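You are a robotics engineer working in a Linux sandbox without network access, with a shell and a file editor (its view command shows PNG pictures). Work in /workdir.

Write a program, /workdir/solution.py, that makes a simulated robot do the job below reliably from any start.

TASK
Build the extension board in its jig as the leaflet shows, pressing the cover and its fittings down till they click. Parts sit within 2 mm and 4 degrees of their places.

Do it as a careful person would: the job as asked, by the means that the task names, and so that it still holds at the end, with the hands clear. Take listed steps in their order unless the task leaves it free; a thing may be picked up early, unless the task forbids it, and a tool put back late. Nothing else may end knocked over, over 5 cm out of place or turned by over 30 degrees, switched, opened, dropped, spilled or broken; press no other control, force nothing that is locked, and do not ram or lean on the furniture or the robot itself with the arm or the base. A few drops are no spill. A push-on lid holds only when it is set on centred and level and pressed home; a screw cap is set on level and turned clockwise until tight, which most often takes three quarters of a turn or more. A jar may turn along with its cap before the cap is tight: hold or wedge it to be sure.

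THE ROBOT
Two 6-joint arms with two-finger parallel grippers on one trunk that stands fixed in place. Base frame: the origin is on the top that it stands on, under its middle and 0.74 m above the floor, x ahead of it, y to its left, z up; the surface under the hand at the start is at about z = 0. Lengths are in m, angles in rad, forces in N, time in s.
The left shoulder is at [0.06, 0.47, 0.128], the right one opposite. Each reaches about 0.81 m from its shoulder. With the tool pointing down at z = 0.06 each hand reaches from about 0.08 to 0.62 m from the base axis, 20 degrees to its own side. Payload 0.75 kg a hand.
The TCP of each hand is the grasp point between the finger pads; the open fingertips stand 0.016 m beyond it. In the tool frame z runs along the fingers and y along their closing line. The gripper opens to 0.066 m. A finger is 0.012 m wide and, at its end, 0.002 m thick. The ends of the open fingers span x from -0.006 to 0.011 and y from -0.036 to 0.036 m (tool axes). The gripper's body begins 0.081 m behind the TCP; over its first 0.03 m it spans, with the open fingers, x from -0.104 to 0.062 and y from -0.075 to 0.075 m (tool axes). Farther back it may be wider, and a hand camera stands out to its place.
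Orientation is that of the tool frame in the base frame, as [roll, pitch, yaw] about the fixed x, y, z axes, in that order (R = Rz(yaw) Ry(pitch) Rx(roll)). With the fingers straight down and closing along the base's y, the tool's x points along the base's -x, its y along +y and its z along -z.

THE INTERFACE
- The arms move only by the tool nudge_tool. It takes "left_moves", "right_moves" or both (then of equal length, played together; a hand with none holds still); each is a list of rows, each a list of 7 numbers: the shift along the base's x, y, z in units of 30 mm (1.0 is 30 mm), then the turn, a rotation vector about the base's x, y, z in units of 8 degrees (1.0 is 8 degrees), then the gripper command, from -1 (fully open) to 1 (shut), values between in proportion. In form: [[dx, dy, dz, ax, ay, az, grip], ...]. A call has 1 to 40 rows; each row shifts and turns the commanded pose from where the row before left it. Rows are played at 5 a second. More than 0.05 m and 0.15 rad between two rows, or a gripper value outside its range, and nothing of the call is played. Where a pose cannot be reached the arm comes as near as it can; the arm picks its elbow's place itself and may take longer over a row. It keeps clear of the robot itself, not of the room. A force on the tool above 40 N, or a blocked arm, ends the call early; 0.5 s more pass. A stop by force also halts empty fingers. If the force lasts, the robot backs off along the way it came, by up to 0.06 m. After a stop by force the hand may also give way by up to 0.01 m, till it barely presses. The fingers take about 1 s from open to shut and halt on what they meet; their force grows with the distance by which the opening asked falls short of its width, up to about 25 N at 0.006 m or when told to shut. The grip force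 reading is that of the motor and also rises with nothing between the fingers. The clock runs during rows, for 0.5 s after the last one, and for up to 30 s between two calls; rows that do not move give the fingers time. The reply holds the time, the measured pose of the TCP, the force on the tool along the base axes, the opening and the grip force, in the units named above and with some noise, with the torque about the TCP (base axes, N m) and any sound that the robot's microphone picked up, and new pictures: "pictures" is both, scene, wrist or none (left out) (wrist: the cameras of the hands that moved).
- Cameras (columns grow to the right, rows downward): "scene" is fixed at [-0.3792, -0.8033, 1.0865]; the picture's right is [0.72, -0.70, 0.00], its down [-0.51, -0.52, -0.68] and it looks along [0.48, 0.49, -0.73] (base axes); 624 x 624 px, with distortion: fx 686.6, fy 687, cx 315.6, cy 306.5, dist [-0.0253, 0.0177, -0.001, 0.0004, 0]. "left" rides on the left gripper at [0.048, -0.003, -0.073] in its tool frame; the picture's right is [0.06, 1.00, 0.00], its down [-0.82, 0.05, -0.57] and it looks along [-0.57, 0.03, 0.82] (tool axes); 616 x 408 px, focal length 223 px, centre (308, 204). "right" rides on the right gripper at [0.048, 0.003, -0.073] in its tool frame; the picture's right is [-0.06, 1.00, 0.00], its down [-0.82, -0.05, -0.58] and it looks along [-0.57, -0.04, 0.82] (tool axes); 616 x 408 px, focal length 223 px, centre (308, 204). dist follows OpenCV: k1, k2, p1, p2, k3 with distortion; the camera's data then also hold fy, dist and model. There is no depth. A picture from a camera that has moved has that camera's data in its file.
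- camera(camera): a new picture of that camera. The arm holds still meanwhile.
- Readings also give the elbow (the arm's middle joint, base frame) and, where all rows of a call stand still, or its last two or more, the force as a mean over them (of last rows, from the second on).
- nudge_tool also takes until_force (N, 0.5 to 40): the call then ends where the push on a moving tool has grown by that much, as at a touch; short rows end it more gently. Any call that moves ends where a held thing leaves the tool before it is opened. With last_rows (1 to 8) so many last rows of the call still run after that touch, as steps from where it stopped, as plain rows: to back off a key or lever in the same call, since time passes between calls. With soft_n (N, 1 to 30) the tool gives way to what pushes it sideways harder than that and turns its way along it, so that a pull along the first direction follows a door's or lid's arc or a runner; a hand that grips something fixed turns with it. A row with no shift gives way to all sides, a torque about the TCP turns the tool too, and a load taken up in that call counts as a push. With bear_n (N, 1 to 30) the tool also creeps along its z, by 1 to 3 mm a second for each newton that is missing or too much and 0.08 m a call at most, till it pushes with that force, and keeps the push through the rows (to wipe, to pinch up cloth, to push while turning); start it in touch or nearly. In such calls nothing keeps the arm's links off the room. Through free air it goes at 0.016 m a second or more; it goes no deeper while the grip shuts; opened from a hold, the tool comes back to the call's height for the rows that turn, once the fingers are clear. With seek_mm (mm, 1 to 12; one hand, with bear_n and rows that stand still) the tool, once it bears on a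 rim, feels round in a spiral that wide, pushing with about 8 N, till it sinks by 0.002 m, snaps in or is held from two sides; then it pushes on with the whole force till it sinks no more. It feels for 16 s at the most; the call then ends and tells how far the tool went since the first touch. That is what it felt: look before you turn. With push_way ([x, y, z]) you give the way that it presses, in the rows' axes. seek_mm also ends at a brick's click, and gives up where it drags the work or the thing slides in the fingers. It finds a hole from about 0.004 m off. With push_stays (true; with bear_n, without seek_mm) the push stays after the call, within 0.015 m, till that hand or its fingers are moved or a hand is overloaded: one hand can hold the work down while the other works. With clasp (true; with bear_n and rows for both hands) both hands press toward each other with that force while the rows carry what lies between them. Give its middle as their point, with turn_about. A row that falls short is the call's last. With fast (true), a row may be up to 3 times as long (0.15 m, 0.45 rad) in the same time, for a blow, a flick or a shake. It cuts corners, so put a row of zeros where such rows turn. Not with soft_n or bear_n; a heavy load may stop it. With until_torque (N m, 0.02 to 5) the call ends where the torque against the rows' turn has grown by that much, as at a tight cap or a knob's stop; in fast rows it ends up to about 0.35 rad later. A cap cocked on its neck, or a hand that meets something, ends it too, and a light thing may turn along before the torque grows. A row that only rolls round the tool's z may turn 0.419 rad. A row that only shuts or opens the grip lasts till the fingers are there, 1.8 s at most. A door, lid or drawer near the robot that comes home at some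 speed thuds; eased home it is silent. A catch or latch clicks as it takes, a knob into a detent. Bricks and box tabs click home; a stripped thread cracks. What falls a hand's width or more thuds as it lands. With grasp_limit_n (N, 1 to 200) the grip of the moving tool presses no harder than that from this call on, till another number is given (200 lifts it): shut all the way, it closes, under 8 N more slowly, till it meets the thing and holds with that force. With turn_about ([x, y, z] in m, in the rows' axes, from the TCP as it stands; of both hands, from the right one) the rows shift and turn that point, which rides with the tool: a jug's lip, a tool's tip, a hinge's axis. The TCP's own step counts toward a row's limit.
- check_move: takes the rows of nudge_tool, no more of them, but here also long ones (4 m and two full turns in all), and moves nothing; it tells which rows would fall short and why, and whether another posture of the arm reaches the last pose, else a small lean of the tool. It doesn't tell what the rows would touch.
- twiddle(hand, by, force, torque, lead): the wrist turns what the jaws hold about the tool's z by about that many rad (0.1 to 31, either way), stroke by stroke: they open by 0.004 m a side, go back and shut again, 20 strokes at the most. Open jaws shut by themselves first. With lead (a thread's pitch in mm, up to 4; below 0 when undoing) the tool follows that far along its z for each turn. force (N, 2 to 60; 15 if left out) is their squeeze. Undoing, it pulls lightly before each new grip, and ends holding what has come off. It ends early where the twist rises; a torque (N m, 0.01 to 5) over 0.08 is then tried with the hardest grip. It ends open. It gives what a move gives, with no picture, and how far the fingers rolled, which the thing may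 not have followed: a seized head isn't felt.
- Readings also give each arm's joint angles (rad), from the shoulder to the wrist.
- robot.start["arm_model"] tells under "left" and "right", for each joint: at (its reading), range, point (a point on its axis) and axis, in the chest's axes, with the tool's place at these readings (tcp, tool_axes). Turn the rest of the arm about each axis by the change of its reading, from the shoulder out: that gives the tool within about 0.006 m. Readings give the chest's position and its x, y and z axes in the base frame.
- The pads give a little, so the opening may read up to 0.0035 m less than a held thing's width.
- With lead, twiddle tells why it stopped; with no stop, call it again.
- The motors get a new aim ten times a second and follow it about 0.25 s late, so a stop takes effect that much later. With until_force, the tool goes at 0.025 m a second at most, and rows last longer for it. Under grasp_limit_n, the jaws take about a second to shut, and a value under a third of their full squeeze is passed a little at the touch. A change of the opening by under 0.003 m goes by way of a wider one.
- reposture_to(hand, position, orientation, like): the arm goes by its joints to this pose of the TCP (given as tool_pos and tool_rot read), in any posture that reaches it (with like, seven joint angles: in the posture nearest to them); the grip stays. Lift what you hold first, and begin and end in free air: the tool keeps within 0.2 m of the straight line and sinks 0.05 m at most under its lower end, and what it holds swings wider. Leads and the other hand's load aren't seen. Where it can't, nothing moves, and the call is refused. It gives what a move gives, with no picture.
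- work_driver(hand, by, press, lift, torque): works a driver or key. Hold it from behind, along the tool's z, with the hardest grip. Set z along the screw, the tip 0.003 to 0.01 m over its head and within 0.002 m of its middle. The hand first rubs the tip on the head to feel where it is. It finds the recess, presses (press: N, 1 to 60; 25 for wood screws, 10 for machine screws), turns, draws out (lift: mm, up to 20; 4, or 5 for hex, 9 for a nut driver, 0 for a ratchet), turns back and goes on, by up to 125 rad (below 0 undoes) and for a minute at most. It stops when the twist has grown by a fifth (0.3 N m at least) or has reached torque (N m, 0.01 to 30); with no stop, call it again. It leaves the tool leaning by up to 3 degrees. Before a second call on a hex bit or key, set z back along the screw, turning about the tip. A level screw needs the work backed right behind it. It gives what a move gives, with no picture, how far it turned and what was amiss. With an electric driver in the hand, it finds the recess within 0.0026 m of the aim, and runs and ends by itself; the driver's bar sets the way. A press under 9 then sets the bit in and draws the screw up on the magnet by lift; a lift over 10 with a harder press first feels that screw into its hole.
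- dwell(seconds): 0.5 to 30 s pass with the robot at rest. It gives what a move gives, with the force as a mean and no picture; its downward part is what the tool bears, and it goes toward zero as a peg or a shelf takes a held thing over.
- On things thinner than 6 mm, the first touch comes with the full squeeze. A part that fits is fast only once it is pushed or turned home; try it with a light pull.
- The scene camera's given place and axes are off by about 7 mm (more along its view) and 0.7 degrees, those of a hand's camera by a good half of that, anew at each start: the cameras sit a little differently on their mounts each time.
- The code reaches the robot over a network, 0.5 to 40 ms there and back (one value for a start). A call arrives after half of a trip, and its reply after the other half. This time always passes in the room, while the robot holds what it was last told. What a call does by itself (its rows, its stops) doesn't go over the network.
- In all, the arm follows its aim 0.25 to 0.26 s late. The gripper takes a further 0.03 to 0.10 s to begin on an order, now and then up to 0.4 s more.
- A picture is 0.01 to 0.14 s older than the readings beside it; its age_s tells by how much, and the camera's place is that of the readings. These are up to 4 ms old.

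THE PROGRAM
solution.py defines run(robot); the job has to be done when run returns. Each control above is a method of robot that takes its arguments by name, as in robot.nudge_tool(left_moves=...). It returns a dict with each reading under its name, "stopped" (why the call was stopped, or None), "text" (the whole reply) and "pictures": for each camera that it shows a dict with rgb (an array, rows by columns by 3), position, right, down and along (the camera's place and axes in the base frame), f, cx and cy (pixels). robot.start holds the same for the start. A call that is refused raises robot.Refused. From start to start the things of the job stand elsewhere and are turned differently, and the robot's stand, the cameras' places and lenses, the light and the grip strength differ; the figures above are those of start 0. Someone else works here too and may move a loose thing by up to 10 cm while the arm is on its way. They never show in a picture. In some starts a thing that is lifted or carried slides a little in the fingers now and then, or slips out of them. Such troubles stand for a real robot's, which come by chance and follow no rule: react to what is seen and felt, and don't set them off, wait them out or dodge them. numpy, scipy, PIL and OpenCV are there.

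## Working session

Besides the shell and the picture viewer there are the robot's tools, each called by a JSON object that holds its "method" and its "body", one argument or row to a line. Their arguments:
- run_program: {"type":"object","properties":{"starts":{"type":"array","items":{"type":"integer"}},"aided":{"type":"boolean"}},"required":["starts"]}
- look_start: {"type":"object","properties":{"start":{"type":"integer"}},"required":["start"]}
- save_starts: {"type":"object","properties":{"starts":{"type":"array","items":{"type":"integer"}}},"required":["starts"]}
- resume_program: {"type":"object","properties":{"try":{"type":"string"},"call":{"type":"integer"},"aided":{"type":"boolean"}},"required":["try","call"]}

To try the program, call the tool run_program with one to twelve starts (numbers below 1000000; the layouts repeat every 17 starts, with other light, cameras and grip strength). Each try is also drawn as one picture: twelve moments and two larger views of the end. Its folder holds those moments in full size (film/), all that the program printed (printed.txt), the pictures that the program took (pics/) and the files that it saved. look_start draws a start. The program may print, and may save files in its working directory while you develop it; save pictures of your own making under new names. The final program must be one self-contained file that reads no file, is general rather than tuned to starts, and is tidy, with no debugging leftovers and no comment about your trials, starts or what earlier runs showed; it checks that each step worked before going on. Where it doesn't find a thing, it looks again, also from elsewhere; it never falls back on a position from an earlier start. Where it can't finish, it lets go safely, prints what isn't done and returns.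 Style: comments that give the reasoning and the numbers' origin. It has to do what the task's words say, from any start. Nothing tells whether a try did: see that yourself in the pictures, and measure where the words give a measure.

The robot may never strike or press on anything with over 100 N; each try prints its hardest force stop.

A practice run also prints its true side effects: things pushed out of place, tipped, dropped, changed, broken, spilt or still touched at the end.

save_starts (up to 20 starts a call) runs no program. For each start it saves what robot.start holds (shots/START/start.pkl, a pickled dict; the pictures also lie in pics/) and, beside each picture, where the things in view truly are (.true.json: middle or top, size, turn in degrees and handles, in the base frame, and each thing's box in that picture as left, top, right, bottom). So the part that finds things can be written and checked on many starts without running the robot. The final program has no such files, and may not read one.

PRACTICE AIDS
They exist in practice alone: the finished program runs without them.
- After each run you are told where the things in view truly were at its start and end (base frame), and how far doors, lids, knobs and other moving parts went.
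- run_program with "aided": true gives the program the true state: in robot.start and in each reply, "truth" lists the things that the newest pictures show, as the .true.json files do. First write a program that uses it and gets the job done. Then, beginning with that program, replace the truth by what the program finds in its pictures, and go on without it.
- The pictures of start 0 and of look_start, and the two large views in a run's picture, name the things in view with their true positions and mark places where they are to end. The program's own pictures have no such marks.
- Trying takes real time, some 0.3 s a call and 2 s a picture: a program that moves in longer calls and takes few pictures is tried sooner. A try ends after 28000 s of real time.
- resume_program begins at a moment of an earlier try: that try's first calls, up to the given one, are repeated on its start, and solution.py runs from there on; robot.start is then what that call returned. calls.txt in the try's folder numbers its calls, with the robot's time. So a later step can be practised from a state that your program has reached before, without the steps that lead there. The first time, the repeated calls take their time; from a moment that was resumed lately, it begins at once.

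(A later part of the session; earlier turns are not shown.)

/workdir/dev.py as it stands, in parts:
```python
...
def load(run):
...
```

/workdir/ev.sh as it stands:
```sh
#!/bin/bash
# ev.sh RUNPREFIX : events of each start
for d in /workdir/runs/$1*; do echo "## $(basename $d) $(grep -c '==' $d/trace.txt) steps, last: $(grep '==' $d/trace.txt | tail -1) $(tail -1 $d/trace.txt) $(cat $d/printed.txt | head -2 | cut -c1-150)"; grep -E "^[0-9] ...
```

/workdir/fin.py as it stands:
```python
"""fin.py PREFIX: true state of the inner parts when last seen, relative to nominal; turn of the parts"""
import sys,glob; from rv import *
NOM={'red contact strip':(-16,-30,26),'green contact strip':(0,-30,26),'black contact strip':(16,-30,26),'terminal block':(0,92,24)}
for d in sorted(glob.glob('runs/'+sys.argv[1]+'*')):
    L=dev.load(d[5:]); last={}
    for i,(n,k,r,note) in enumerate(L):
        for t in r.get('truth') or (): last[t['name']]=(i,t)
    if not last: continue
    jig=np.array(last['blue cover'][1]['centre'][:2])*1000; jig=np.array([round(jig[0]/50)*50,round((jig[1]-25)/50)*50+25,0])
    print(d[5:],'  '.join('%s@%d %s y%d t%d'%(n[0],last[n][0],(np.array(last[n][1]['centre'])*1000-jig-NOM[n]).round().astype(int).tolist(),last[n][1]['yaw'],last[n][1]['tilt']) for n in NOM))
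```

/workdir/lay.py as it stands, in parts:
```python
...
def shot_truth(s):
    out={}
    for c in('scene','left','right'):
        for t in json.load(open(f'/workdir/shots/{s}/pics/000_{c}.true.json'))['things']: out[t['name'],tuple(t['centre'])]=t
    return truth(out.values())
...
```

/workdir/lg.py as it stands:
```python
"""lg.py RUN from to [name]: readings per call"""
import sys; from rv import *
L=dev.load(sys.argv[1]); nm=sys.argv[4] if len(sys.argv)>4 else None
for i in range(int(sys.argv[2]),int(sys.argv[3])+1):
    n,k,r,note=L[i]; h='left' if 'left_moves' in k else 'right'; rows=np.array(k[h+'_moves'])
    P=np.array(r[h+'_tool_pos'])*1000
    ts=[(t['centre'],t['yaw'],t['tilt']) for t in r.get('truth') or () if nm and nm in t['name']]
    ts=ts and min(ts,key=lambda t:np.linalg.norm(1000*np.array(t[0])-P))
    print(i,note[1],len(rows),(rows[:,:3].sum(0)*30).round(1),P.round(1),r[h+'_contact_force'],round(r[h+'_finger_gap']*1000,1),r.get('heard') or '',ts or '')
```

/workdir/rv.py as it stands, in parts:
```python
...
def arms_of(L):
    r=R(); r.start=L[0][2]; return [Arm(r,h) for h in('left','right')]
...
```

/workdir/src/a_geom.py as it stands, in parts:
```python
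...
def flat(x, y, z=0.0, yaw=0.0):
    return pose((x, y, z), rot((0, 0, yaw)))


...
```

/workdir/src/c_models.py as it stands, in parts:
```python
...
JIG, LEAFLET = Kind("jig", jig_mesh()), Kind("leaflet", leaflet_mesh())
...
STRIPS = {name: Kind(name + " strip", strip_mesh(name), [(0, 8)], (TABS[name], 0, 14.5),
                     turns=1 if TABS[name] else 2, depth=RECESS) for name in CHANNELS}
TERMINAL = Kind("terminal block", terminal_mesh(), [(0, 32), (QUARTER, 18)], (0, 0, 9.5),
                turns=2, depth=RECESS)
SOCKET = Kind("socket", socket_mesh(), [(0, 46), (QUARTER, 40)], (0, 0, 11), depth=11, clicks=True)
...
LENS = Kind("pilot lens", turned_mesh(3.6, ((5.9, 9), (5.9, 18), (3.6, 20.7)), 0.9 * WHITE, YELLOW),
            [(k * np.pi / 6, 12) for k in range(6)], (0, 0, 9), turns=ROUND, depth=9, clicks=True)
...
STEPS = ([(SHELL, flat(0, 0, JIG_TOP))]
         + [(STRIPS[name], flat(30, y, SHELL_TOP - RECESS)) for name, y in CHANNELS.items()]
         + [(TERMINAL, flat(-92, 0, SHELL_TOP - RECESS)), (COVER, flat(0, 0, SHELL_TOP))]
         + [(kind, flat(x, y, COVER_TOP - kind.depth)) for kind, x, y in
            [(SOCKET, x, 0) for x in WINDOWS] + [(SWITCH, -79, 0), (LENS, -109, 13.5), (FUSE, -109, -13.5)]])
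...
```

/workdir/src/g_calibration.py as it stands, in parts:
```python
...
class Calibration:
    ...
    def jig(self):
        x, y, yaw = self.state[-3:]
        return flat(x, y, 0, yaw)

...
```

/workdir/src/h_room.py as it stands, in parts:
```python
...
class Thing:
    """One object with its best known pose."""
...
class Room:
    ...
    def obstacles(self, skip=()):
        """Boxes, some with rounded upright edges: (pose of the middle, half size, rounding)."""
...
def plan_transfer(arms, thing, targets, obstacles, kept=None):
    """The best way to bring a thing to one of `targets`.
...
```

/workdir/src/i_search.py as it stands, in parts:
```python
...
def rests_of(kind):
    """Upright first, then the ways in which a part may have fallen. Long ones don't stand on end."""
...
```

{"method": "run_program", "body": {
  "starts": [75,76,77,78,80,81],
  "aided": true
}}

```text
start 75: the program ran to its end; ended at 1209 s after 463 calls; force stops 0; side effects: none; picture: runs/034_start75/film.png
truly, at the start (base frame, m): white lower shell middle [0.207, 0.357, 0.011], turned -86.0 degrees; red contact strip middle [0.23, -0.275, 0.017], turned -90.0 degrees; green contact strip middle [0.336, -0.508, 0.012], turned 171.0 degrees; black contact strip middle [0.115, -0.191, 0.012], turned -162.0 degrees; terminal block middle [0.094, 0.352, 0.01], turned -64.0 degrees; blue cover middle [0.303, 0.077, 0.014], turned -84.0 degrees; socket insert middle [0.528, -0.289, 0.01], turned 16.0 degrees; socket insert middle [0.056, -0.321, 0.01], turned -70.0 degrees; socket insert middle [0.32, -0.111, 0.01], turned 174.0 degrees; socket insert middle [0.268, -0.414, 0.01], turned -95.0 degrees; switch module middle [0.398, 0.431, 0.011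], turned 64.0 degrees; fuse holder middle [0.372, 0.257, 0.011], turned 136.0 degrees; pilot lens middle [0.119, 0.173, 0.01], turned 45.0 degrees; leaflet middle [0.512, 0.025, 0.133], turned -88.0 degrees; strip stand middle [0.23, -0.275, 0.006], turned -90.0 degrees; small parts stand middle [0.305, 0.395, 0.007], turned -90.0 degrees
truly, at the end (base frame, m): white lower shell middle [0.2, 0.027, 0.021], turned -90.0 degrees; blue cover middle [0.2, 0.026, 0.036], turned -90.0 degrees; socket insert middle [0.2, 0.019, 0.049], turned -90.0 degrees; socket insert middle [0.201, 0.065, 0.049], turned -90.0 degrees; socket insert middle [0.2, -0.073, 0.049], turned -90.0 degrees; socket insert middle [0.2, -0.027, 0.049], turned -90.0 degrees; switch module middle [0.201, 0.105, 0.051], turned -90.0 degrees; fuse holder middle [0.187, 0.135, 0.052], turned 1.0 degrees; pilot lens middle [0.214, 0.135, 0.051], turned 153.0 degrees; small parts stand middle [0.305, 0.395, 0.007], turned -90.0 degrees; strip stand middle [0.23, -0.277, 0.006], turned -90.0 degrees

start 76: the program ran to its end; ended at 1157 s after 443 calls; force stops 0; side effects: none; picture: runs/034_start76/film.png
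truly, at the start (base frame, m): white lower shell middle [0.306, 0.23, 0.011], turned 179.0 degrees; red contact strip middle [0.48, -0.431, 0.012], turned 91.0 degrees; green contact strip middle [0.404, -0.262, 0.017], turned -107.0 degrees; black contact strip middle [0.341, -0.243, 0.017], turned -107.0 degrees; terminal block middle [0.217, 0.093, 0.01], turned 30.0 degrees; blue cover middle [0.431, 0.009, 0.014], turned -77.0 degrees; socket insert middle [0.519, -0.273, 0.01], turned 114.0 degrees; socket insert middle [0.557, -0.367, 0.01], turned 20.0 degrees; socket insert middle [0.385, -0.408, 0.01], turned 90.0 degrees; switch module middle [0.262, 0.309, 0.011], turned -108.0 degrees; fuse holder middle [0.346, 0.433, 0.011], turned 167.0 degrees; pilot lens middle [0.539, 0.363, 0.01], turned -148.0 degrees; strip stand middle [0.373, -0.252, 0.006], turned -107.0 degrees; leaflet middle [0.622, 0.022, 0.133], turned -90.0 degrees; small parts stand middle [0.405, 0.395, 0.007], turned -90.0 degrees
truly, at the end (base frame, m): white lower shell middle [0.3, 0.027, 0.021], turned -90.0 degrees; blue cover middle [0.3, 0.025, 0.036], turned -90.0 degrees; socket insert middle [0.3, -0.028, 0.049], turned -91.0 degrees; socket insert middle [0.3, 0.018, 0.049], turned -90.0 degrees; socket insert middle [0.3, 0.064, 0.049], turned -90.0 degrees; socket insert middle [0.3, -0.074, 0.049], turned -90.0 degrees; switch module middle [0.3, 0.104, 0.051], turned -90.0 degrees; fuse holder middle [0.286, 0.134, 0.052], turned 134.0 degrees; pilot lens middle [0.313, 0.134, 0.051], turned 55.0 degrees; small parts stand middle [0.405, 0.395, 0.007], turned -90.0 degrees; strip stand middle [0.372, -0.252, 0.006], turned -107.0 degrees

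start 77: the program ran to its end; ended at 1224 s after 462 calls; force stops 0; side effects: none; picture: runs/034_start77/film.png
truly, at the start (base frame, m): white lower shell middle [0.222, 0.357, 0.011], turned 83.0 degrees; red contact strip middle [0.454, -0.388, 0.012], turned -66.0 degrees; green contact strip middle [0.044, -0.313, 0.012], turned -110.0 degrees; black contact strip middle [0.2, -0.279, 0.017], turned -89.0 degrees; terminal block middle [0.112, 0.066, 0.01], turned -21.0 degrees; blue cover middle [0.325, 0.022, 0.014], turned 93.0 degrees; socket insert middle [0.104, -0.024, 0.01], turned 165.0 degrees; socket insert middle [0.42, -0.245, 0.01], turned 159.0 degrees; socket insert middle [0.364, -0.378, 0.01], turned 78.0 degrees; socket insert middle [0.207, -0.445, 0.01], turned 154.0 degrees; switch module middle [0.352, 0.284, 0.011], turned 169.0 degrees; fuse holder middle [0.313, 0.184, 0.011], turned -114.0 degrees; pilot lens middle [0.425, 0.266, 0.01], turned -70.0 degrees; leaflet middle [0.499, 0.025, 0.133], turned -90.0 degrees; strip stand middle [0.233, -0.278, 0.006], turned -89.0 degrees; small parts stand middle [0.305, 0.395, 0.007], turned -90.0 degrees
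truly, at the end (base frame, m): white lower shell middle [0.2, 0.027, 0.021], turned -90.0 degrees; blue cover middle [0.2, 0.026, 0.036], turned -90.0 degrees; socket insert middle [0.2, -0.027, 0.049], turned -91.0 degrees; socket insert middle [0.2, 0.019, 0.049], turned -90.0 degrees; socket insert middle [0.2, -0.073, 0.049], turned -90.0 degrees; socket insert middle [0.201, 0.065, 0.049], turned -90.0 degrees; switch module middle [0.201, 0.105, 0.051], turned -90.0 degrees; fuse holder middle [0.187, 0.135, 0.052], turned 94.0 degrees; pilot lens middle [0.214, 0.134, 0.051], turned -107.0 degrees; small parts stand middle [0.305, 0.395, 0.007], turned -90.0 degrees; strip stand middle [0.232, -0.278, 0.006], turned -89.0 degrees

start 78: the program ran to its end; ended at 1166 s after 458 calls; force stops 0; side effects: none; picture: runs/034_start78/film.png
truly, at the start (base frame, m): white lower shell middle [0.29, 0.367, 0.011], turned -66.0 degrees; red contact strip middle [0.336, -0.256, 0.017], turned -86.0 degrees; green contact strip middle [0.62, -0.306, 0.012], turned 35.0 degrees; black contact strip middle [0.303, -0.258, 0.017], turned -86.0 degrees; terminal block middle [0.426, 0.292, 0.01], turned 8.0 degrees; blue cover middle [0.398, 0.006, 0.014], turned -93.0 degrees; socket insert middle [0.112, -0.317, 0.01], turned 99.0 degrees; socket insert middle [0.111, -0.073, 0.01], turned 115.0 degrees; socket insert middle [0.445, -0.359, 0.01], turned -94.0 degrees; socket insert middle [0.359, -0.436, 0.01], turned 163.0 degrees; switch module middle [0.389, 0.172, 0.011], turned -150.0 degrees; fuse holder middle [0.471, 0.306, 0.011], turned 42.0 degrees; pilot lens middle [0.561, 0.452, 0.01], turned -117.0 degrees; strip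 stand middle [0.336, -0.256, 0.006], turned -86.0 degrees; leaflet middle [0.61, 0.077, 0.133], turned -88.0 degrees; small parts stand middle [0.405, 0.395, 0.007], turned -90.0 degrees
truly, at the end (base frame, m): white lower shell middle [0.3, 0.027, 0.021], turned -90.0 degrees; blue cover middle [0.3, 0.026, 0.036], turned -90.0 degrees; socket insert middle [0.3, 0.019, 0.049], turned -90.0 degrees; socket insert middle [0.3, -0.027, 0.049], turned -90.0 degrees; socket insert middle [0.3, -0.073, 0.049], turned -90.0 degrees; socket insert middle [0.301, 0.065, 0.049], turned -90.0 degrees; switch module middle [0.301, 0.105, 0.051], turned -90.0 degrees; fuse holder middle [0.287, 0.135, 0.052], turned 97.0 degrees; pilot lens middle [0.314, 0.134, 0.051], turned 70.0 degrees; small parts stand middle [0.405, 0.395, 0.007], turned -90.0 degrees; strip stand middle [0.335, -0.256, 0.006], turned -86.0 degrees

start 80: the program ran to its end; ended at 1082 s after 418 calls; force stops 0; side effects: none; picture: runs/034_start80/film.png
truly, at the start (base frame, m): white lower shell middle [0.185, 0.228, 0.011], turned 122.0 degrees; red contact strip middle [0.609, -0.439, 0.012], turned -72.0 degrees; green contact strip middle [0.363, -0.375, 0.017], turned -90.0 degrees; black contact strip middle [0.132, -0.231, 0.012], turned 21.0 degrees; terminal block middle [0.374, 0.387, 0.01], turned -129.0 degrees; blue cover middle [0.396, -0.059, 0.014], turned -85.0 degrees; socket insert middle [0.426, -0.277, 0.01], turned -109.0 degrees; socket insert middle [0.487, -0.374, 0.01], turned -105.0 degrees; socket insert middle [0.5, -0.502, 0.01], turned -115.0 degrees; socket insert middle [0.31, -0.535, 0.01], turned 19.0 degrees; switch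 module middle [0.472, 0.144, 0.011], turned -135.0 degrees; fuse holder middle [0.417, 0.101, 0.011], turned -105.0 degrees; pilot lens middle [0.374, 0.155, 0.01], turned 171.0 degrees; strip stand middle [0.33, -0.375, 0.006], turned -90.0 degrees; leaflet middle [0.614, -0.08, 0.133], turned -88.0 degrees; small parts stand middle [0.405, 0.295, 0.007], turned -90.0 degrees
truly, at the end (base frame, m): white lower shell middle [0.299, -0.073, 0.021], turned -90.0 degrees; blue cover middle [0.299, -0.074, 0.036], turned -90.0 degrees; socket insert middle [0.299, -0.173, 0.049], turned -90.0 degrees; socket insert middle [0.299, -0.127, 0.049], turned -90.0 degrees; socket insert middle [0.299, -0.081, 0.049], turned -90.0 degrees; socket insert middle [0.3, -0.035, 0.049], turned -90.0 degrees; switch module middle [0.3, 0.005, 0.05], turned -90.0 degrees; fuse holder middle [0.286, 0.035, 0.052], turned -31.0 degrees; pilot lens middle [0.313, 0.035, 0.051], turned 166.0 degrees; strip stand middle [0.329, -0.375, 0.006], turned -90.0 degrees; small parts stand middle [0.405, 0.295, 0.007], turned -90.0 degrees

start 81: the program ran to its end; ended at 1177 s after 461 calls; force stops 0; side effects: none; picture: runs/034_start81/film.png
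truly, at the start (base frame, m): white lower shell middle [0.306, 0.361, 0.011], turned -85.0 degrees; red contact strip middle [0.347, -0.258, 0.017], turned -91.0 degrees; green contact strip middle [0.38, -0.259, 0.017], turned -91.0 degrees; black contact strip middle [0.511, -0.314, 0.012], turned -83.0 degrees; terminal block middle [0.114, 0.283, 0.01], turned 24.0 degrees; blue cover middle [0.413, 0.042, 0.014], turned 99.0 degrees; socket insert middle [0.106, -0.294, 0.01], turned 104.0 degrees; socket insert middle [0.144, -0.121, 0.01], turned 175.0 degrees; socket insert middle [0.36, -0.458, 0.01], turned -172.0 degrees; socket insert middle [0.186, -0.206, 0.01], turned 150.0 degrees; switch module middle [0.161, 0.323, 0.011], turned 155.0 degrees; fuse holder middle [0.38, 0.47, 0.011], turned -70.0 degrees; pilot lens middle [0.593, 0.331, 0.01], turned 34.0 degrees; strip stand middle [0.347, -0.258, 0.006], turned -91.0 degrees; leaflet middle [0.58, 0.025, 0.133], turned -91.0 degrees; small parts stand middle [0.405, 0.395, 0.007], turned -90.0 degrees
truly, at the end (base frame, m): white lower shell middle [0.3, 0.027, 0.021], turned -90.0 degrees; blue cover middle [0.3, 0.025, 0.036], turned -90.0 degrees; socket insert middle [0.3, 0.064, 0.049], turned -90.0 degrees; socket insert middle [0.3, -0.074, 0.049], turned -90.0 degrees; socket insert middle [0.3, -0.028, 0.049], turned -90.0 degrees; socket insert middle [0.3, 0.018, 0.049], turned -90.0 degrees; switch module middle [0.301, 0.104, 0.051], turned -90.0 degrees; fuse holder middle [0.287, 0.134, 0.052], turned -61.0 degrees; pilot lens middle [0.314, 0.134, 0.051], turned 114.0 degrees; small parts stand middle [0.405, 0.395, 0.007], turned -90.0 degrees; strip stand middle [0.346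, -0.258, 0.006], turned -91.0 degrees
```

```bash
cd /workdir && bash ev.sh 034 30 "adrift\|EV seek\|EV slid"; python fin.py 034
```

```text
## 034_start75 23 steps, last: 456 == end 1201.70 457 end 190.06 
23 lost switch 0.43 1.00 [407.3 435.1 0.0]
28 lost to overlap pilot lens [121.4 173.3 0.0]
30 lost to overlap pilot lens [119.9 174.3 0.0]
31 lost to overlap pilot lens [120.8 174.1 0.0]
114 EV setback terminal block descend something is in the way of the left hand
124 EV setback terminal block descend something is in the way of the left hand
130 lost to overlap pilot lens [121.8 172.9 0.0]
139 EV setback terminal block carry the left arm was dropped for test in row 4 of 16
165 EV setback terminal block open the terminal block had to be put down and taken another way
171 lost to overlap pilot lens [121.0 173.5 0.0]
312 EV setback socket carry the right arm was dropped for test in row 2 of 20
315 lost socket 0.43 1.00 [577.1 -168.0 0.0]
315 EV setback socket hover the socket is not where it was
378 EV setback pilot lens carry the left arm was dropped for test in row 1 of 14
400 EV setback pilot lens open the pilot lens had to be put down and taken another way
## 034_start76 20 steps, last: 436 == end 1152.80 437 end 180.29 
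12 lost black strip 0.01 0.58 [341.1 -240.6 5.0]
119 EV setback terminal block carry the left arm was dropped for test in row 15 of 22
249 EV setback socket carry the right arm was dropped for test in row 8 of 13
310 EV setback switch carry the left arm was dropped for test in row 5 of 12
313 lost to overlap fuse holder [340.7 436.3 0.0]
313 lost to overlap switch [348.1 447.3 23.5]
331 EV setback switch open the switch had to be put down and taken another way
353 EV setback switch open the switch had to be put down and taken another way
## 034_start77 24 steps, last: 455 == end 1216.00 456 end 188.02 
117 EV setback terminal block carry the left arm was dropped for test in row 5 of 14
283 lost switch -0.60 1.00 [354.0 281.2 0.0]
283 EV setback switch side the switch is not where it was
330 EV setback pilot lens carry the left arm was dropped for test in row 7 of 40
334 EV setback pilot lens hover the pilot lens is not where it was
338 EV setback pilot lens hover the pilot lens is not where it was
342 EV setback pilot lens hover the pilot lens is not where it was
359 EV setback pilot lens open the pilot lens had to be put down and taken another way
380 EV setback pilot lens open the pilot lens had to be put down and taken another way
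400 EV setback pilot lens open the pilot lens had to be put down and taken another way
## 034_start78 21 steps, last: 451 == end 1161.40 452 end 162.14 
164 EV setback socket carry the right arm was dropped for test in row 34 of 40
286 EV setback switch carry the left arm was dropped for test in row 5 of 14
305 EV setback switch open the switch had to be put down and taken another way
330 EV setback switch open the switch had to be put down and taken another way
400 EV setback fuse holder carry the left arm was dropped for test in row 17 of 32
421 EV setback fuse holder open the fuse holder had to be put down and taken another way
## 034_start80 18 steps, last: 411 == end 1074.60 412 end 169.13 
112 EV setback terminal block carry the left arm was dropped for test in row 17 of 26
124 lost to overlap pilot lens [377.7 151.3 0.0]
190 EV setback socket carry the right arm was dropped for test in row 3 of 40
261 EV setback socket verify the socket does not lie in its place
## 034_start81 20 steps, last: 454 == end 1172.60 455 end 167.36 
117 EV setback terminal block carry the left arm was dropped for test in row 5 of 22
226 EV setback socket carry the right arm was dropped for test in row 1 of 23
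352 EV setback pilot lens carry the left arm was dropped for test in row 21 of 27
376 EV setback pilot lens open the pilot lens had to be put down and taken another way
400 EV setback pilot lens open the pilot lens had to be put down and taken another way
034_start75 r@457 [0, 0, 0] y-90 t0  g@457 [1, 1, 0] y-90 t0  b@457 [1, 0, 0] y-90 t0  t@457 [1, 0, 0] y-90 t0
034_start76 r@437 [0, 0, 0] y-90 t0  g@437 [0, 0, 0] y-90 t0  b@437 [0, 0, 0] y-90 t0  t@437 [-1, 0, 0] y90 t0
034_start77 r@456 [1, 1, 0] y-90 t0  g@456 [1, 1, 0] y-90 t0  b@456 [0, 1, 0] y-90 t0  t@456 [1, 1, 0] y-90 t0
034_start78 r@452 [1, 1, 0] y-90 t0  g@452 [1, 1, 0] y-90 t0  b@452 [1, 1, 0] y-90 t0  t@452 [1, 1, 0] y-90 t0
034_start80 r@315 [0, 0, 0] y-90 t0  g@412 [-1, 1, 0] y-90 t0  b@412 [0, 0, 0] y-90 t0  t@412 [-1, 0, 0] y90 t0
034_start81 r@455 [0, 0, 0] y-90 t0  g@455 [0, 0, 0] y-90 t0  b@455 [0, 1, 0] y-90 t0  t@455 [1, 1, 0] y-90 t0
```

```bash
cd /workdir && export OMP_NUM_THREADS=1 && show(){ awk -v a=$2 -v b=$3 '$1>=a && $1<=b' runs/$1/trace.txt | grep  "^[0-9]* \($4\)" | cut -c1-175; }; show 034_start75 105 137 "plan\|EV\|home\|grasp\|==" ; echo; show 033_start75 100 120 "plan\|EV\|home\|grasp\|=="; echo; show 034_start75 28 28 ".";  echo; show 034_start77 330 400 "plan\|EV set\|fit pil\|lost\|new\|grasp" | cut -c1-140 | head -70
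```

```text
108 == terminal block 205.60
108 plan terminal block left 3.66 48 [94.7 353.8 0.0] [-8.6 0.0 -24.6 0.0 18.0 0.0] [202.8 119.1 13.5]
110 plan terminal block left 2.55 48 [96.3 353.8 -0.0] [-8.6 0.0 -24.6 0.0 18.0 0.0] [202.8 119.1 13.5]
111 plan terminal block left 2.57 48 [96.3 353.9 0.0] [-8.6 0.0 -24.6 0.0 18.0 0.0] [202.8 119.1 13.5]
112 home [1.7 -4.6 -16.5] 0.81
113 home [1.7 -4.2 -17.1] 0.64
114 home [1.7 -4.1 -17.1] 0.64
114 EV setback terminal block descend something is in the way of the left hand
114 == terminal block 371.90
115 EV adrift [0.2 -55.7 -39.6 0.9 95.3 -2.7]
119 plan terminal block left 3.97 48 [96.5 353.8 0.0] [-8.6 0.0 -24.6 0.0 18.0 0.0] [202.8 118.2 14.1]
120 plan terminal block left 2.96 48 [96.6 353.7 0.0] [-8.6 0.0 -24.6 0.0 18.0 0.0] [202.8 118.2 14.1]
121 EV adrift [6.7 164.9 102.4 0.3 -270.1 15.5]
121 plan terminal block left 2.96 48 [96.8 353.8 0.0] [-8.6 0.0 -24.6 0.0 18.0 0.0] [202.8 118.2 14.1]
122 home [3.4 -4.0 -60.4] 0.13
123 home [5.5 -8.4 -62.3] 0.41
124 home [6.2 -12.1 -63.8] 0.71
124 EV setback terminal block descend something is in the way of the left hand
124 == terminal block 399.00
125 EV adrift [2.6 95.3 144.7 0.6 -268.0 3.0]
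129 plan terminal block left 6.75 48 [96.8 353.6 0.0] [-8.6 0.0 -24.6 0.0 18.0 0.0] [203.1 118.2 14.3]
130 plan terminal block left 5.76 48 [96.7 353.7 0.0] [-8.6 0.0 -24.6 0.0 18.0 0.0] [203.1 118.2 14.3]
131 plan terminal block left 5.76 48 [96.5 353.7 0.0] [-8.6 0.0 -24.6 0.0 18.0 0.0] [203.1 118.2 14.3]
132 home [0.6 0.5 -0.3] 0.27
136 grasp 31.00 [0.2 -0.2 0.3 0.3 0.1 -0.1] [-3.5 -1.7 -0.4 0.6 0.0 0.0]

105 == terminal block 171.10
105 plan terminal block left 3.83 48 [93.4 353.9 0.0] [-8.6 0.0 -24.6 0.0 18.0 0.0] [202.5 119.1 14.2]
107 plan terminal block left 2.57 48 [96.1 353.7 0.0] [-8.6 0.0 -24.6 0.0 18.0 0.0] [202.5 119.1 14.2]
108 plan terminal block left 2.58 48 [96.2 353.9 0.0] [-8.6 0.0 -24.6 0.0 18.0 0.0] [202.5 119.1 14.2]
109 home [0.4 -0.1 -0.6] 0.31
112 grasp 31.00 [0.1 0.1 0.9 0.1 0.1 0.2] [-2.2 -0.9 0.6 0.7 0.0 0.0]
116 home [1.2 0.6 -0.2] 0.23
117 home [1.4 0.4 -0.1] 0.45
118 home [0.1 0.2 -0.0] 0.07

28 fit shell 0 0.93 0.62 1257 28.07 [208.9 356.3 0.0]
28 fit small parts stand 0 0.84 0.50 258 8.06 [305.9 393.6 0.0]
28 fit terminal block 0 0.85 0.45 200 11.69 [95.4 353.6 0.0]
28 fit pilot lens 0 0.26 0.54 14 2.03 [129.1 189.6 0.0]
28 lost to overlap pilot lens [121.4 173.3 0.0]
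28 new pilot lens 0 0.85 [119.9 174.3 -0.1]
28 plan shell left -0.18 66 [209.1 355.6 0.0] [-4.0 0.0 -18.5 0.0 0.0 0.0] [200.3 25.9 10.0]

330 EV setback pilot lens carry the left arm was dropped for test in row 7 of 40
333 fit pilot lens 0 0.73 0.48 30 2.65 [341.6 233.1 0.0]
333 fit pilot lens 1 0.81 0.55 47 3.76 [329.6 227.7 6.0]
333 new pilot lens 1 1.36 [330.5 226.6 5.9]
333 plan pilot lens left 35.43 19 [330.5 226.7 6.0] [-5.6 9.7 -25.7 56.8 -32.8 109.1] [390.0 270.0 0.0]
334 EV setback pilot lens hover the pilot lens is not where it was
337 fit pilot lens 0 0.79 0.50 25 2.48 [342.3 232.5 0.0]
337 fit pilot lens 1 0.88 0.52 42 3.35 [329.9 227.1 6.0]
337 new pilot lens 1 1.39 [330.8 226.3 5.9]
337 plan pilot lens left 35.84 19 [330.8 226.4 6.0] [-5.6 9.7 -25.7 56.8 -32.8 109.1] [360.0 270.0 0.0]
338 EV setback pilot lens hover the pilot lens is not where it was
341 fit pilot lens 0 0.79 0.50 25 2.48 [342.3 233.5 0.0]
341 fit pilot lens 1 0.88 0.58 41 3.73 [331.0 225.7 6.0]
341 new pilot lens 1 1.46 [330.9 226.1 5.9]
341 plan pilot lens left 38.64 19 [330.9 226.1 6.0] [-5.6 9.7 -25.7 56.8 -32.8 109.1] [390.0 300.0 0.0]
342 EV setback pilot lens hover the pilot lens is not where it was
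345 fit pilot lens 0 0.81 0.50 25 2.49 [343.0 233.0 0.0]
345 fit pilot lens 1 0.88 0.53 41 3.42 [330.3 227.4 6.0]
345 new pilot lens 1 1.42 [331.0 226.1 5.9]
345 plan pilot lens left 0.49 28 [331.0 226.1 6.0] [-0.0 12.5 -17.0 69.3 -69.3 69.3] [329.7 250.3 6.0]
346 fit pilot lens 1 0.92 0.45 46 6.44 [330.8 226.7 6.0]
346 fit pilot lens 1 0.91 0.44 46 3.01 [330.9 226.5 6.0]
346 plan pilot lens left -3.51 28 [330.8 227.5 6.0] [-0.0 12.5 -17.0 69.3 -69.3 69.3] [327.2 250.0 6.0]
347 fit pilot lens 1 0.89 0.33 62 9.05 [331.2 226.2 6.0]
347 fit pilot lens 1 0.88 0.33 62 2.62 [330.9 226.5 6.0]
347 plan pilot lens left -3.51 28 [331.9 227.4 6.0] [-0.0 12.5 -17.0 69.3 -69.3 69.3] [321.8 246.4 6.0]
352 grasp 11.20 [0.3 0.7 0.6 -0.1 -0.1 0.2] [-2.6 4.0 0.0 0.0 90.0 90.0]
359 EV setback pilot lens open the pilot lens had to be put down and taken another way
361 fit pilot lens 1 0.86 0.52 47 3.54 [321.3 246.2 6.0]
361 plan pilot lens left 0.89 28 [320.4 245.0 6.0] [-0.0 12.5 -17.0 69.3 -69.3 69.3] [328.7 250.3 6.0]
362 fit pilot lens 1 0.85 0.42 48 6.48 [319.3 244.9 6.0]
362 fit pilot lens 0 0.82 0.30 32 1.71 [327.7 237.9 0.0]
362 fit pilot lens 1 0.85 0.42 48 2.91 [320.1 245.4 6.0]
362 plan pilot lens left -3.11 28 [319.8 244.5 6.0] [-0.0 12.5 -17.0 69.3 -69.3 69.3] [327.6 250.1 6.0]
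363 fit pilot lens 1 0.79 0.42 62 9.76 [322.2 247.1 6.0]
363 fit pilot lens 1 0.79 0.42 62 3.30 [322.6 247.8 6.0]
363 plan pilot lens left -3.11 28 [321.2 245.3 6.0] [-0.0 12.5 -17.0 69.3 -69.3 69.3] [332.8 250.0 6.0]
368 grasp 10.80 [-0.0 4.0 0.7 -0.2 0.1 -0.1] [0.9 7.4 0.0 0.0 90.0 90.0]
380 EV setback pilot lens open the pilot lens had to be put down and taken another way
382 fit pilot lens 1 0.87 0.55 48 3.80 [331.6 251.5 6.0]
382 plan pilot lens left 16.58 28 [331.2 251.1 6.0] [-0.0 8.5 -25.4 39.0 -39.0 83.7] [360.0 270.0 0.0]
383 fit pilot lens 1 0.83 0.57 40 7.39 [331.7 251.3 6.0]
383 fit pilot lens 0 0.77 0.51 24 2.48 [328.1 239.0 0.0]
383 fit pilot lens 1 0.82 0.57 40 3.60 [332.4 250.5 6.0]
383 plan pilot lens left 12.58 28 [331.6 251.2 6.0] [-0.0 8.5 -25.4 39.0 -39.0 83.7] [420.0 270.0 0.0]
384 fit pilot lens 1 0.85 0.54 56 11.42 [332.0 251.8 6.0]
384 fit pilot lens 0 0.80 0.42 35 2.46 [327.5 239.9 0.0]
384 fit pilot lens 1 0.84 0.54 56 4.03 [332.0 251.7 6.0]
384 plan pilot lens left 12.58 28 [331.7 251.7 6.0] [-0.0 8.5 -25.4 39.0 -39.0 83.7] [360.0 300.0 0.0]
392 grasp 11.20 [0.6 -1.4 -1.0 -0.2 0.6 -0.0] [-2.8 4.3 0.0 0.0 90.0 90.0]
400 EV setback pilot lens open the pilot lens had to be put down and taken another way
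```

```bash
cd /workdir && export OMP_NUM_THREADS=1 && python lg.py 034_start75 109 133; python - <<'EOF'
import dev
L=dev.load('034_start75')
for i in (110,111,112,120,121,122):
    r=L[i][2]; print(i,r['text'][:150].replace('\n',' | '), r['left_tool_rot'], r['left_joint angles'])
print([k for k in L[112][2]])
EOF
python lg.py 033_start75 106 112
```

```text
109 hover 30 [  48.5 -484.8  123.4] [ 289.4 -482.3  201.7] [5.9, 0.7, 2.9] 65.4  
110 hover 17 [-191.6 -135.3 -118.4] [ 98.4 347.9  95. ] [1.4, 0.0, 3.0] 48.0  
111 close 8 [  0.7   1.3 -44.3] [ 98.5 349.2  50.3] [2.2, -0.2, 3.0] 48.0  
112 descend 8 [ 0.7  1.9 -6. ] [ 96.9 352.5  53.4] [1.9, -0.9, -3.4] 48.0  
113 descend 8 [-1.5  3.8 -4.9] [ 96.9 352.2  54. ] [2.9, -2.5, -2.9] 48.0  
114 descend 8 [-1.1  3.  -3.9] [ 96.9 352.1  54. ] [1.4, -1.2, -2.7] 48.0  
115 recover 4 [-0.6  0.9 38.4] [ 96.9 352.1  54. ] [2.0, -3.0, -2.2] 48.0  
116 recover 1 [0. 0. 0.] [ 96.9 352.1  54. ] [2.2, -3.0, -2.0] 48.0  
117 verify 26 [ 150.9 -349.5   38.1] [244.4   0.4  85.2] [-7.1, 10.7, -1.2] 65.9  
118 verify 4 [-38.5  -1.1  -8. ] [210.1   1.3  67.5] [7.2, -12.2, -1.3] 65.9  
119 verify 4 [37.  -0.2 -7.7] [244.2  -0.3  70.8] [-7.5, 10.8, -0.7] 65.9  
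120 hover 25 [-149.3  351.6    2. ] [ 97.4 349.5  97.2] [1.7, 0.5, 3.5] 48.0  
121 close 8 [ -0.2   1.4 -44.3] [ 95.9 352.1  97.5] [3.2, -3.5, 0.8] 48.0  
122 descend 8 [  3.7  -3.3 -60.8] [ 95.8 352.1  96.9] [2.3, -2.7, 1.1] 48.0  
123 descend 8 [-0.6  4.1 -4.9] [ 93.7 356.3  98.7] [-1.3, -0.7, 2.5] 48.0  
124 descend 8 [-0.3  3.3 -3.9] [ 93.  359.9 100.1] [-0.6, 0.3, 3.4] 48.0  
125 recover 4 [-4.9  9.6 80.1] [ 88.3 372.  175.7] [-0.9, -0.6, -4.5] 48.0  
126 recover 1 [0. 0. 0.] [ 88.4 371.9 175.8] [-0.4, -1.5, -3.4] 48.0  
127 verify 23 [ 161.1 -371.8  -84.4] [247.   -1.4  86.4] [-8.1, 10.7, -1.0] 65.9  
128 verify 4 [-39.6  -1.2  -7.3] [212.4  -1.2  67.7] [6.2, -12.3, -1.9] 65.9  
129 verify 4 [36.8  0.2 -7.2] [243.9  -1.9  72. ] [-7.0, 10.7, 0.0] 65.9  
130 hover 24 [-148.8  351.7    1.8] [ 99.1 347.6  82.7] [1.4, 0.2, 3.4] 48.0  
131 close 7 [ -0.3   0.7 -41.9] [ 98.7 349.4  40.5] [1.2, 0.4, 3.5] 48.0  
132 descend 8 [ 0.5 -0.1 -3.9] [ 98.2 347.9  37.2] [-1.0, -0.2, 3.0] 48.0  
133 descend 7 [-0.  0. -8.] [ 98.3 348.3  27.8] [-0.3, -1.9, 1.7] 48.0  
110 time: 366.4 | left_tool_pos: [0.0984, 0.3479, 0.095] | left_tool_rot: [3.138, -0.316, 2.063] | left_contact_force: [1.4, 0.0, 3.0] | left_torque: [0.08, -0.06 [3.138, -0.316, 2.063] [1.21, -0.447, 0.0, 2.501, 0.037, 1.401, 0.117]
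111 time: 369.1 | left_tool_pos: [0.0985, 0.3492, 0.0503] | left_tool_rot: [3.137, -0.328, 2.045] | left_contact_force: [2.2, -0.2, 3.0] | left_mean force: [1.07, [3.137, -0.328, 2.045] [1.211, -0.326, 0.0, 2.592, 0.035, 1.204, 0.096]
112 time: 370.4 | left_tool_pos: [0.0969, 0.3525, 0.0534] | left_tool_rot: [3.137, -0.34, 2.04] | left_contact_force: [1.9, -0.9, -3.4] | left_torque: [-0.12, 0.0 [3.137, -0.34, 2.04] [1.215, -0.339, 0.0, 2.592, 0.035, 1.227, 0.096]
120 time: 391.8 | left_tool_pos: [0.0974, 0.3495, 0.0972] | left_tool_rot: [-3.142, -0.314, 2.049] | left_contact_force: [1.7, 0.5, 3.5] | left_torque: [0.04, 0.1 [-3.142, -0.314, 2.049] [1.211, -0.463, 0.0, 2.503, 0.037, 1.414, 0.106]
121 time: 393.3 | left_tool_pos: [0.0959, 0.3521, 0.0975] | left_tool_rot: [3.138, -0.321, 2.049] | left_contact_force: [3.2, -3.5, 0.8] | left_torque: [0.05, 0.0 [3.138, -0.321, 2.049] [1.216, -0.466, 0.0, 2.506, 0.037, 1.421, 0.112]
122 time: 394.7 | left_tool_pos: [0.0958, 0.3521, 0.0969] | left_tool_rot: [3.138, -0.319, 2.049] | left_contact_force: [2.3, -2.7, 1.1] | left_torque: [0.08, 0.0 [3.138, -0.319, 2.049] [1.216, -0.466, 0.0, 2.51, 0.037, 1.417, 0.112]
['stopped', 'text', 'time', 'left_tool_pos', 'left_tool_rot', 'left_contact_force', 'left_torque', 'left_finger_gap', 'left_grasp_force', 'left_joint angles', 'left_elbow', 'left hand out of reach, approached as far as the arm can', 'right_tool_pos', 'right_tool_rot', 'right_contact_force', 'right_torque', 'right_finger_gap', 'right_grasp_force', 'right_joint angles', 'right_elbow', "left joints allow a turn about the tool's z of", 'chest position', 'chest axes', 'truth', 'pictures']
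106 hover 30 [  50.  -484.4  123. ] [ 288.9 -484.5  201.4] [5.4, 1.1, 2.5] 65.9  
107 hover 17 [-192.8 -134.7 -119.2] [ 98.  347.4  84. ] [1.0, 0.2, 3.0] 48.0  
108 close 7 [  2.    0.2 -42.4] [ 98.7 347.1  41.7] [1.8, 0.6, 2.9] 48.0  
109 descend 8 [ 1.4  0.9 -4.2] [ 98.4 348.   37.7] [-2.1, -1.5, 3.4] 48.0  
110 descend 7 [ 0.  0. -8.] [ 98.7 348.   29.7] [-1.1, -1.0, 2.9] 48.0  
111 descend 6 [-0.   0.  -6.1] [ 98.8 348.   23.1] [0.0, -0.4, 3.5] 48.0  
112 descend 5 [0. 0. 0.] [ 98.7 348.3  23. ] [-0.7, -0.9, 5.0] 31.0  
```

```bash
cd /workdir && export OMP_NUM_THREADS=1 && python - <<'EOF'
import dev,glob,os,pickle,collections
L=dev.load('034_start75')
for i in range(110,133):
    r=L[i][2]; print(i,[(k,v) for k,v in r.items() if 'reach' in k or 'clear' in k or 'near' in k], r['left_joint angles'])
C=collections.Counter()
for d in sorted(glob.glob('runs/03[0134]*')):
    L=pickle.load(open(d+'/log.pkl','rb'))
    for i,(n,k,r,note) in enumerate(L):
        for key in r:
            if ' ' in key and not key.endswith(('angles','mean force','z of')) and not key.startswith('chest'):
                C[key]+=1
                if 'reach' in key: print(d[5:],i,note[:2],str(r[key])[:140])
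print(C)
EOF
cat src/e_kinematics.py | tail -32
```

```text
110 [('left hand out of reach, approached as far as the arm can', "row 15 (row 15: the arm would meet the robot's body; short by 0.012 m and 0.0 rad)")] [1.21, -0.447, 0.0, 2.501, 0.037, 1.401, 0.117]
111 [] [1.211, -0.326, 0.0, 2.592, 0.035, 1.204, 0.096]
112 [('left hand out of reach, approached as far as the arm can', "row 1 (row 1: the arm would meet the robot's body; short by 0.008 m and 0.0 rad)")] [1.215, -0.339, 0.0, 2.592, 0.035, 1.227, 0.096]
113 [('left hand out of reach, approached as far as the arm can', "row 1 (row 1: the arm would meet the robot's body; short by 0.016 m and 0.017 rad)")] [1.215, -0.344, 0.0, 2.592, 0.035, 1.227, 0.096]
114 [('left hand out of reach, approached as far as the arm can', "row 1 (row 1: the arm would meet the robot's body; short by 0.016 m and 0.017 rad)")] [1.215, -0.344, 0.0, 2.592, 0.035, 1.229, 0.096]
115 [('left hand out of reach, approached as far as the arm can', "row 1 (row 1: the arm would meet the robot's body; short by 0.025 m and 0.0 rad)")] [1.215, -0.344, 0.0, 2.592, 0.035, 1.229, 0.096]
116 [] [1.215, -0.344, 0.0, 2.592, 0.035, 1.229, 0.096]
117 [] [1.002, 0.819, 0.0, 0.89, 0.524, 1.766, -2.093]
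118 [] [1.054, 0.757, 0.0, 1.066, 0.534, 1.649, -2.105]
119 [] [0.998, 0.833, 0.0, 0.916, 0.531, 1.733, -2.112]
120 [('left hand out of reach, approached as far as the arm can', "row 23 (row 23: the arm would meet the robot's body; short by 0.014 m and 0.0 rad)")] [1.211, -0.463, 0.0, 2.503, 0.037, 1.414, 0.106]
121 [('left hand out of reach, approached as far as the arm can', "row 2 (row 2: the arm would meet the robot's body; short by 0.007 m and 0.0 rad)")] [1.216, -0.466, 0.0, 2.506, 0.037, 1.421, 0.112]
122 [('left hand out of reach, approached as far as the arm can', "row 1 (row 1: the arm would meet the robot's body; short by 0.043 m and 0.0 rad)")] [1.216, -0.466, 0.0, 2.51, 0.037, 1.417, 0.112]
123 [] [1.216, -0.478, 0.0, 2.513, 0.038, 1.438, 0.11]
124 [] [1.216, -0.487, 0.0, 2.517, 0.037, 1.452, 0.106]
125 [] [1.22, -0.609, 0.0, 2.335, 0.037, 1.785, 0.112]
126 [] [1.22, -0.609, 0.0, 2.334, 0.037, 1.785, 0.112]
127 [] [0.998, 0.838, 0.0, 0.855, 0.527, 1.787, -2.086]
128 [] [1.051, 0.773, 0.0, 1.04, 0.538, 1.662, -2.098]
129 [] [1.0, 0.838, 0.0, 0.906, 0.536, 1.738, -2.11]
130 [] [1.213, -0.421, 0.0, 2.529, 0.033, 1.346, 0.099]
131 [] [1.215, -0.309, 0.0, 2.616, 0.031, 1.148, 0.101]
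132 [] [1.206, -0.29, 0.0, 2.616, 0.042, 1.133, 0.093]
030_start58 115 ('terminal block', 'hover') row 14 (row 14: the arm would meet the robot's body; short by 0.013 m and 0.017 rad)
030_start58 116 ('terminal block', 'close') row 2 (row 2: the arm would meet the robot's body; short by 0.009 m and 0.0 rad)
030_start58 117 ('terminal block', 'descend') row 1 (row 1: the arm would meet the robot's body; short by 0.039 m and 0.0 rad)
030_start58 125 ('terminal block', 'hover') row 22 (row 22: the arm would meet the robot's body; short by 0.017 m and 0.0 rad)
030_start58 126 ('terminal block', 'close') row 2 (row 2: the arm would meet the robot's body; short by 0.007 m and 0.0 rad)
030_start58 127 ('terminal block', 'descend') row 1 (row 1: the arm would meet the robot's body; short by 0.043 m and 0.0 rad)
030_start58 135 ('terminal block', 'hover') row 22 (row 22: the arm would meet the robot's body; short by 0.016 m and 0.0 rad)
030_start58 136 ('terminal block', 'close') row 2 (row 2: the arm would meet the robot's body; short by 0.009 m and 0.0 rad)
030_start58 137 ('terminal block', 'descend') row 1 (row 1: the arm would meet the robot's body; short by 0.042 m and 0.017 rad)
033_start75 424 ('fuse holder', 'press') row 5 (row 5: joint 6 at its end (1 is at the shoulder); short by 0.001 m and 0.07 rad)
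034_start75 110 ('terminal block', 'hover') row 15 (row 15: the arm would meet the robot's body; short by 0.012 m and 0.0 rad)
034_start75 112 ('terminal block', 'descend') row 1 (row 1: the arm would meet the robot's body; short by 0.008 m and 0.0 rad)
034_start75 113 ('terminal block', 'descend') row 1 (row 1: the arm would meet the robot's body; short by 0.016 m and 0.017 rad)
034_start75 114 ('terminal block', 'descend') row 1 (row 1: the arm would meet the robot's body; short by 0.016 m and 0.017 rad)
034_start75 115 ('terminal block', 'recover') row 1 (row 1: the arm would meet the robot's body; short by 0.025 m and 0.0 rad)
034_start75 120 ('terminal block', 'hover') row 23 (row 23: the arm would meet the robot's body; short by 0.014 m and 0.0 rad)
034_start75 121 ('terminal block', 'close') row 2 (row 2: the arm would meet the robot's body; short by 0.007 m and 0.0 rad)
034_start75 122 ('terminal block', 'descend') row 1 (row 1: the arm would meet the robot's body; short by 0.043 m and 0.0 rad)
Counter({'the right tool went since the first touch': 31, 'stopped in row 2 (right hand)': 18, 'left hand out of reach, approached as far as the arm can': 18, 'the left tool went since the first touch': 10, 'stopped in row 2 (left hand)': 7, 'stopped in row 6 (left hand)': 1, 'stopped in row 8 (right hand)': 1})

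X, Y, Z = np.eye(3)
UPPER_ARM, FOREARM, HAND = np.array([59.5, 0, 300]), 300, 199.7
CHAIN = ((Z, 0 * Z), (Y, UPPER_ARM), (Y, FOREARM * Z), (Z, 0 * Z), (Y, 0 * Z), (Z, HAND * Z))
# The true ranges less a margin for the sag. The wrist is kept bent, clear of its singular posture.
LOWEST = np.array([-2.9, -1.7, 0.4, -1.5, 0.15, -2.98])
HIGHEST = np.array([2.9, 1.15, 3.03, 1.5, 2.14, 2.98])
DOWN = np.diag([-1.0, 1, -1])  # fingers straight down, closing along y


def forward(shoulder, q, screws=None):
    """The tool's pose. A list given as `screws` receives each joint's twist in the base frame."""
    place, turn = shoulder, np.eye(3)
    for (axis, link), angle in zip(CHAIN, q):
        if screws is not None:
            screws.append(np.r_[np.cross(place, turn @ axis), turn @ axis])
        turn = turn @ rot(axis * angle)
        place = place + turn @ link
    return pose(place, turn)


def inverse(shoulder, T):
    """The joint angles for a tool pose, elbow up. Out of reach, the elbow comes out straight."""
    x, y, height = T[:3, 3] - HAND * T[:3, 2] - shoulder
    upper, offset = np.linalg.norm(UPPER_ARM), np.arctan2(UPPER_ARM[0], UPPER_ARM[2])
    cosine = (x * x + y * y + height ** 2 - upper ** 2 - FOREARM ** 2) / (2 * upper * FOREARM)
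    bend, waist = np.arccos(np.clip(cosine, -1, 1)), np.arctan2(y, x)
    lean = (np.arctan2(np.hypot(x, y), height)
            - np.arctan2(FOREARM * np.sin(bend), upper + FOREARM * np.cos(bend)))
    M = rot(-Y * (lean + bend)) @ rot(-Z * waist) @ T[:3, :3]
    return np.array([waist, lean - offset, bend + offset, np.arctan2(M[1, 2], M[0, 2]),
                     np.arccos(np.clip(M[2, 2], -1, 1)), np.arctan2(M[2, 1], -M[2, 0])])
```

```bash
cd /workdir && export OMP_NUM_THREADS=1 && cat > z31.py <<'EOF'
"""cost of taking parts near the column, for several radii of the shunned space"""
from rp import *
import h_room as H, k_job as K, pickle
L=dev.load('034_start75'); arms=arms_of(L); rng=np.random.default_rng(0)
room=Room(); jig=Thing(rests_of(JIG)[0],flat(250,0,0,-np.pi/2)); room.things=[jig]
for kind in (TERMINAL,SOCKET,LENS,STRIPS['green']):
  place=[p for k,p in STEPS if k is kind][0]
  for d in ((120,135) if kind is not SOCKET else (130,145)) if kind.radius<50 else (150,):
    Ts=[flat(60+d*np.cos(a),470+d*np.sin(a),0,rng.uniform(0,6.28) if kind.radius<50 else a+np.pi/2+rng.uniform(-.4,.4)) for a in rng.uniform(-1.5,0,8)]
    for r in (79,83,87):
        H.SHUNNED=((65, 470, 109, 78), (60, 470, r, 195)); out=[]
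        for T in Ts:
            t=Thing(rests_of(kind)[0],T); out.append(plan_transfer(arms[:1],t,[jig.T@place@s for s in kind.symmetries],room.obstacles()).cost)
        print(kind.name,d,r,np.round(out,1))
EOF
python z31.py; python - <<'EOF'
from lay import *
for s in range(17):
    for k,T in shot_truth(s):
        d=np.hypot(T[0,3]-60,abs(T[1,3])-470)
        if k.grips and d<165: print(s,k.name,T[:2,3].round(),round(d),end='; ')
EOF
```

```text
terminal block 120 79 [ 417.   178.3    5.5    2.5 3543.9   77.    52.3    3.2]
terminal block 120 83 [ 417.   178.3    6.1    2.5 3543.9   77.    52.3    3.3]
terminal block 120 87 [ 417.   178.3    6.9    3.1 3543.9   77.    52.3    3.8]
terminal block 135 79 [4.3 0.6 2.5 6.6 2.2 4.5 0.6 0.8]
terminal block 135 83 [4.3 1.3 2.5 6.6 2.4 4.5 1.2 1.3]
terminal block 135 87 [4.3 1.3 2.5 6.6 2.5 4.5 1.2 1.3]
socket 130 79 [ 1.3 52.1  1.3  1.3  1.3  7.6  1.2  1.3]
socket 130 83 [ 1.4 52.6  2.1  1.4  1.4  7.6  1.3  1.4]
socket 130 87 [ 2.5 53.8  2.5  1.9  2.3  7.8  2.   2.5]
socket 145 79 [0.7 1.7 0.5 0.4 0.7 0.7 0.3 0.5]
socket 145 83 [0.7 1.7 0.5 0.5 0.8 0.7 0.5 0.5]
socket 145 87 [1.2 1.7 0.6 0.5 1.3 1.3 0.5 0.6]
pilot lens 120 79 [3.4 8.1 3.  6.8 3.5 3.  8.8 6.5]
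pilot lens 120 83 [3.4 8.2 3.  6.8 3.5 3.4 9.  6.5]
pilot lens 120 87 [4.5 8.9 4.  7.6 4.3 4.6 9.5 7.4]
pilot lens 135 79 [0.6 0.6 1.2 0.7 0.6 0.6 1.2 0.9]
pilot lens 135 83 [1.2 1.2 1.2 1.2 1.2 1.2 1.2 1.2]
pilot lens 135 87 [1.2 1.2 1.5 1.2 1.2 1.2 1.3 1.3]
green strip 150 79 [  8.1 144.4 123.9   5.7   5.3   7.6  51.3   5.5]
green strip 150 83 [  8.5 267.  137.    5.7   5.3   8.2  52.6   5.5]
green strip 150 87 [  16.7 1010.1  503.9    6.2    5.5    9.9   89.1    5.6]
7 terminal block [ 94. 352.] 123; 7 socket [  56. -321.] 149; 9 green strip [  44. -313.] 158; 9 socket [ 207. -445.] 149; 10 socket [ 112. -317.] 162; 15 pilot lens [ 75. 316.] 155; 
```

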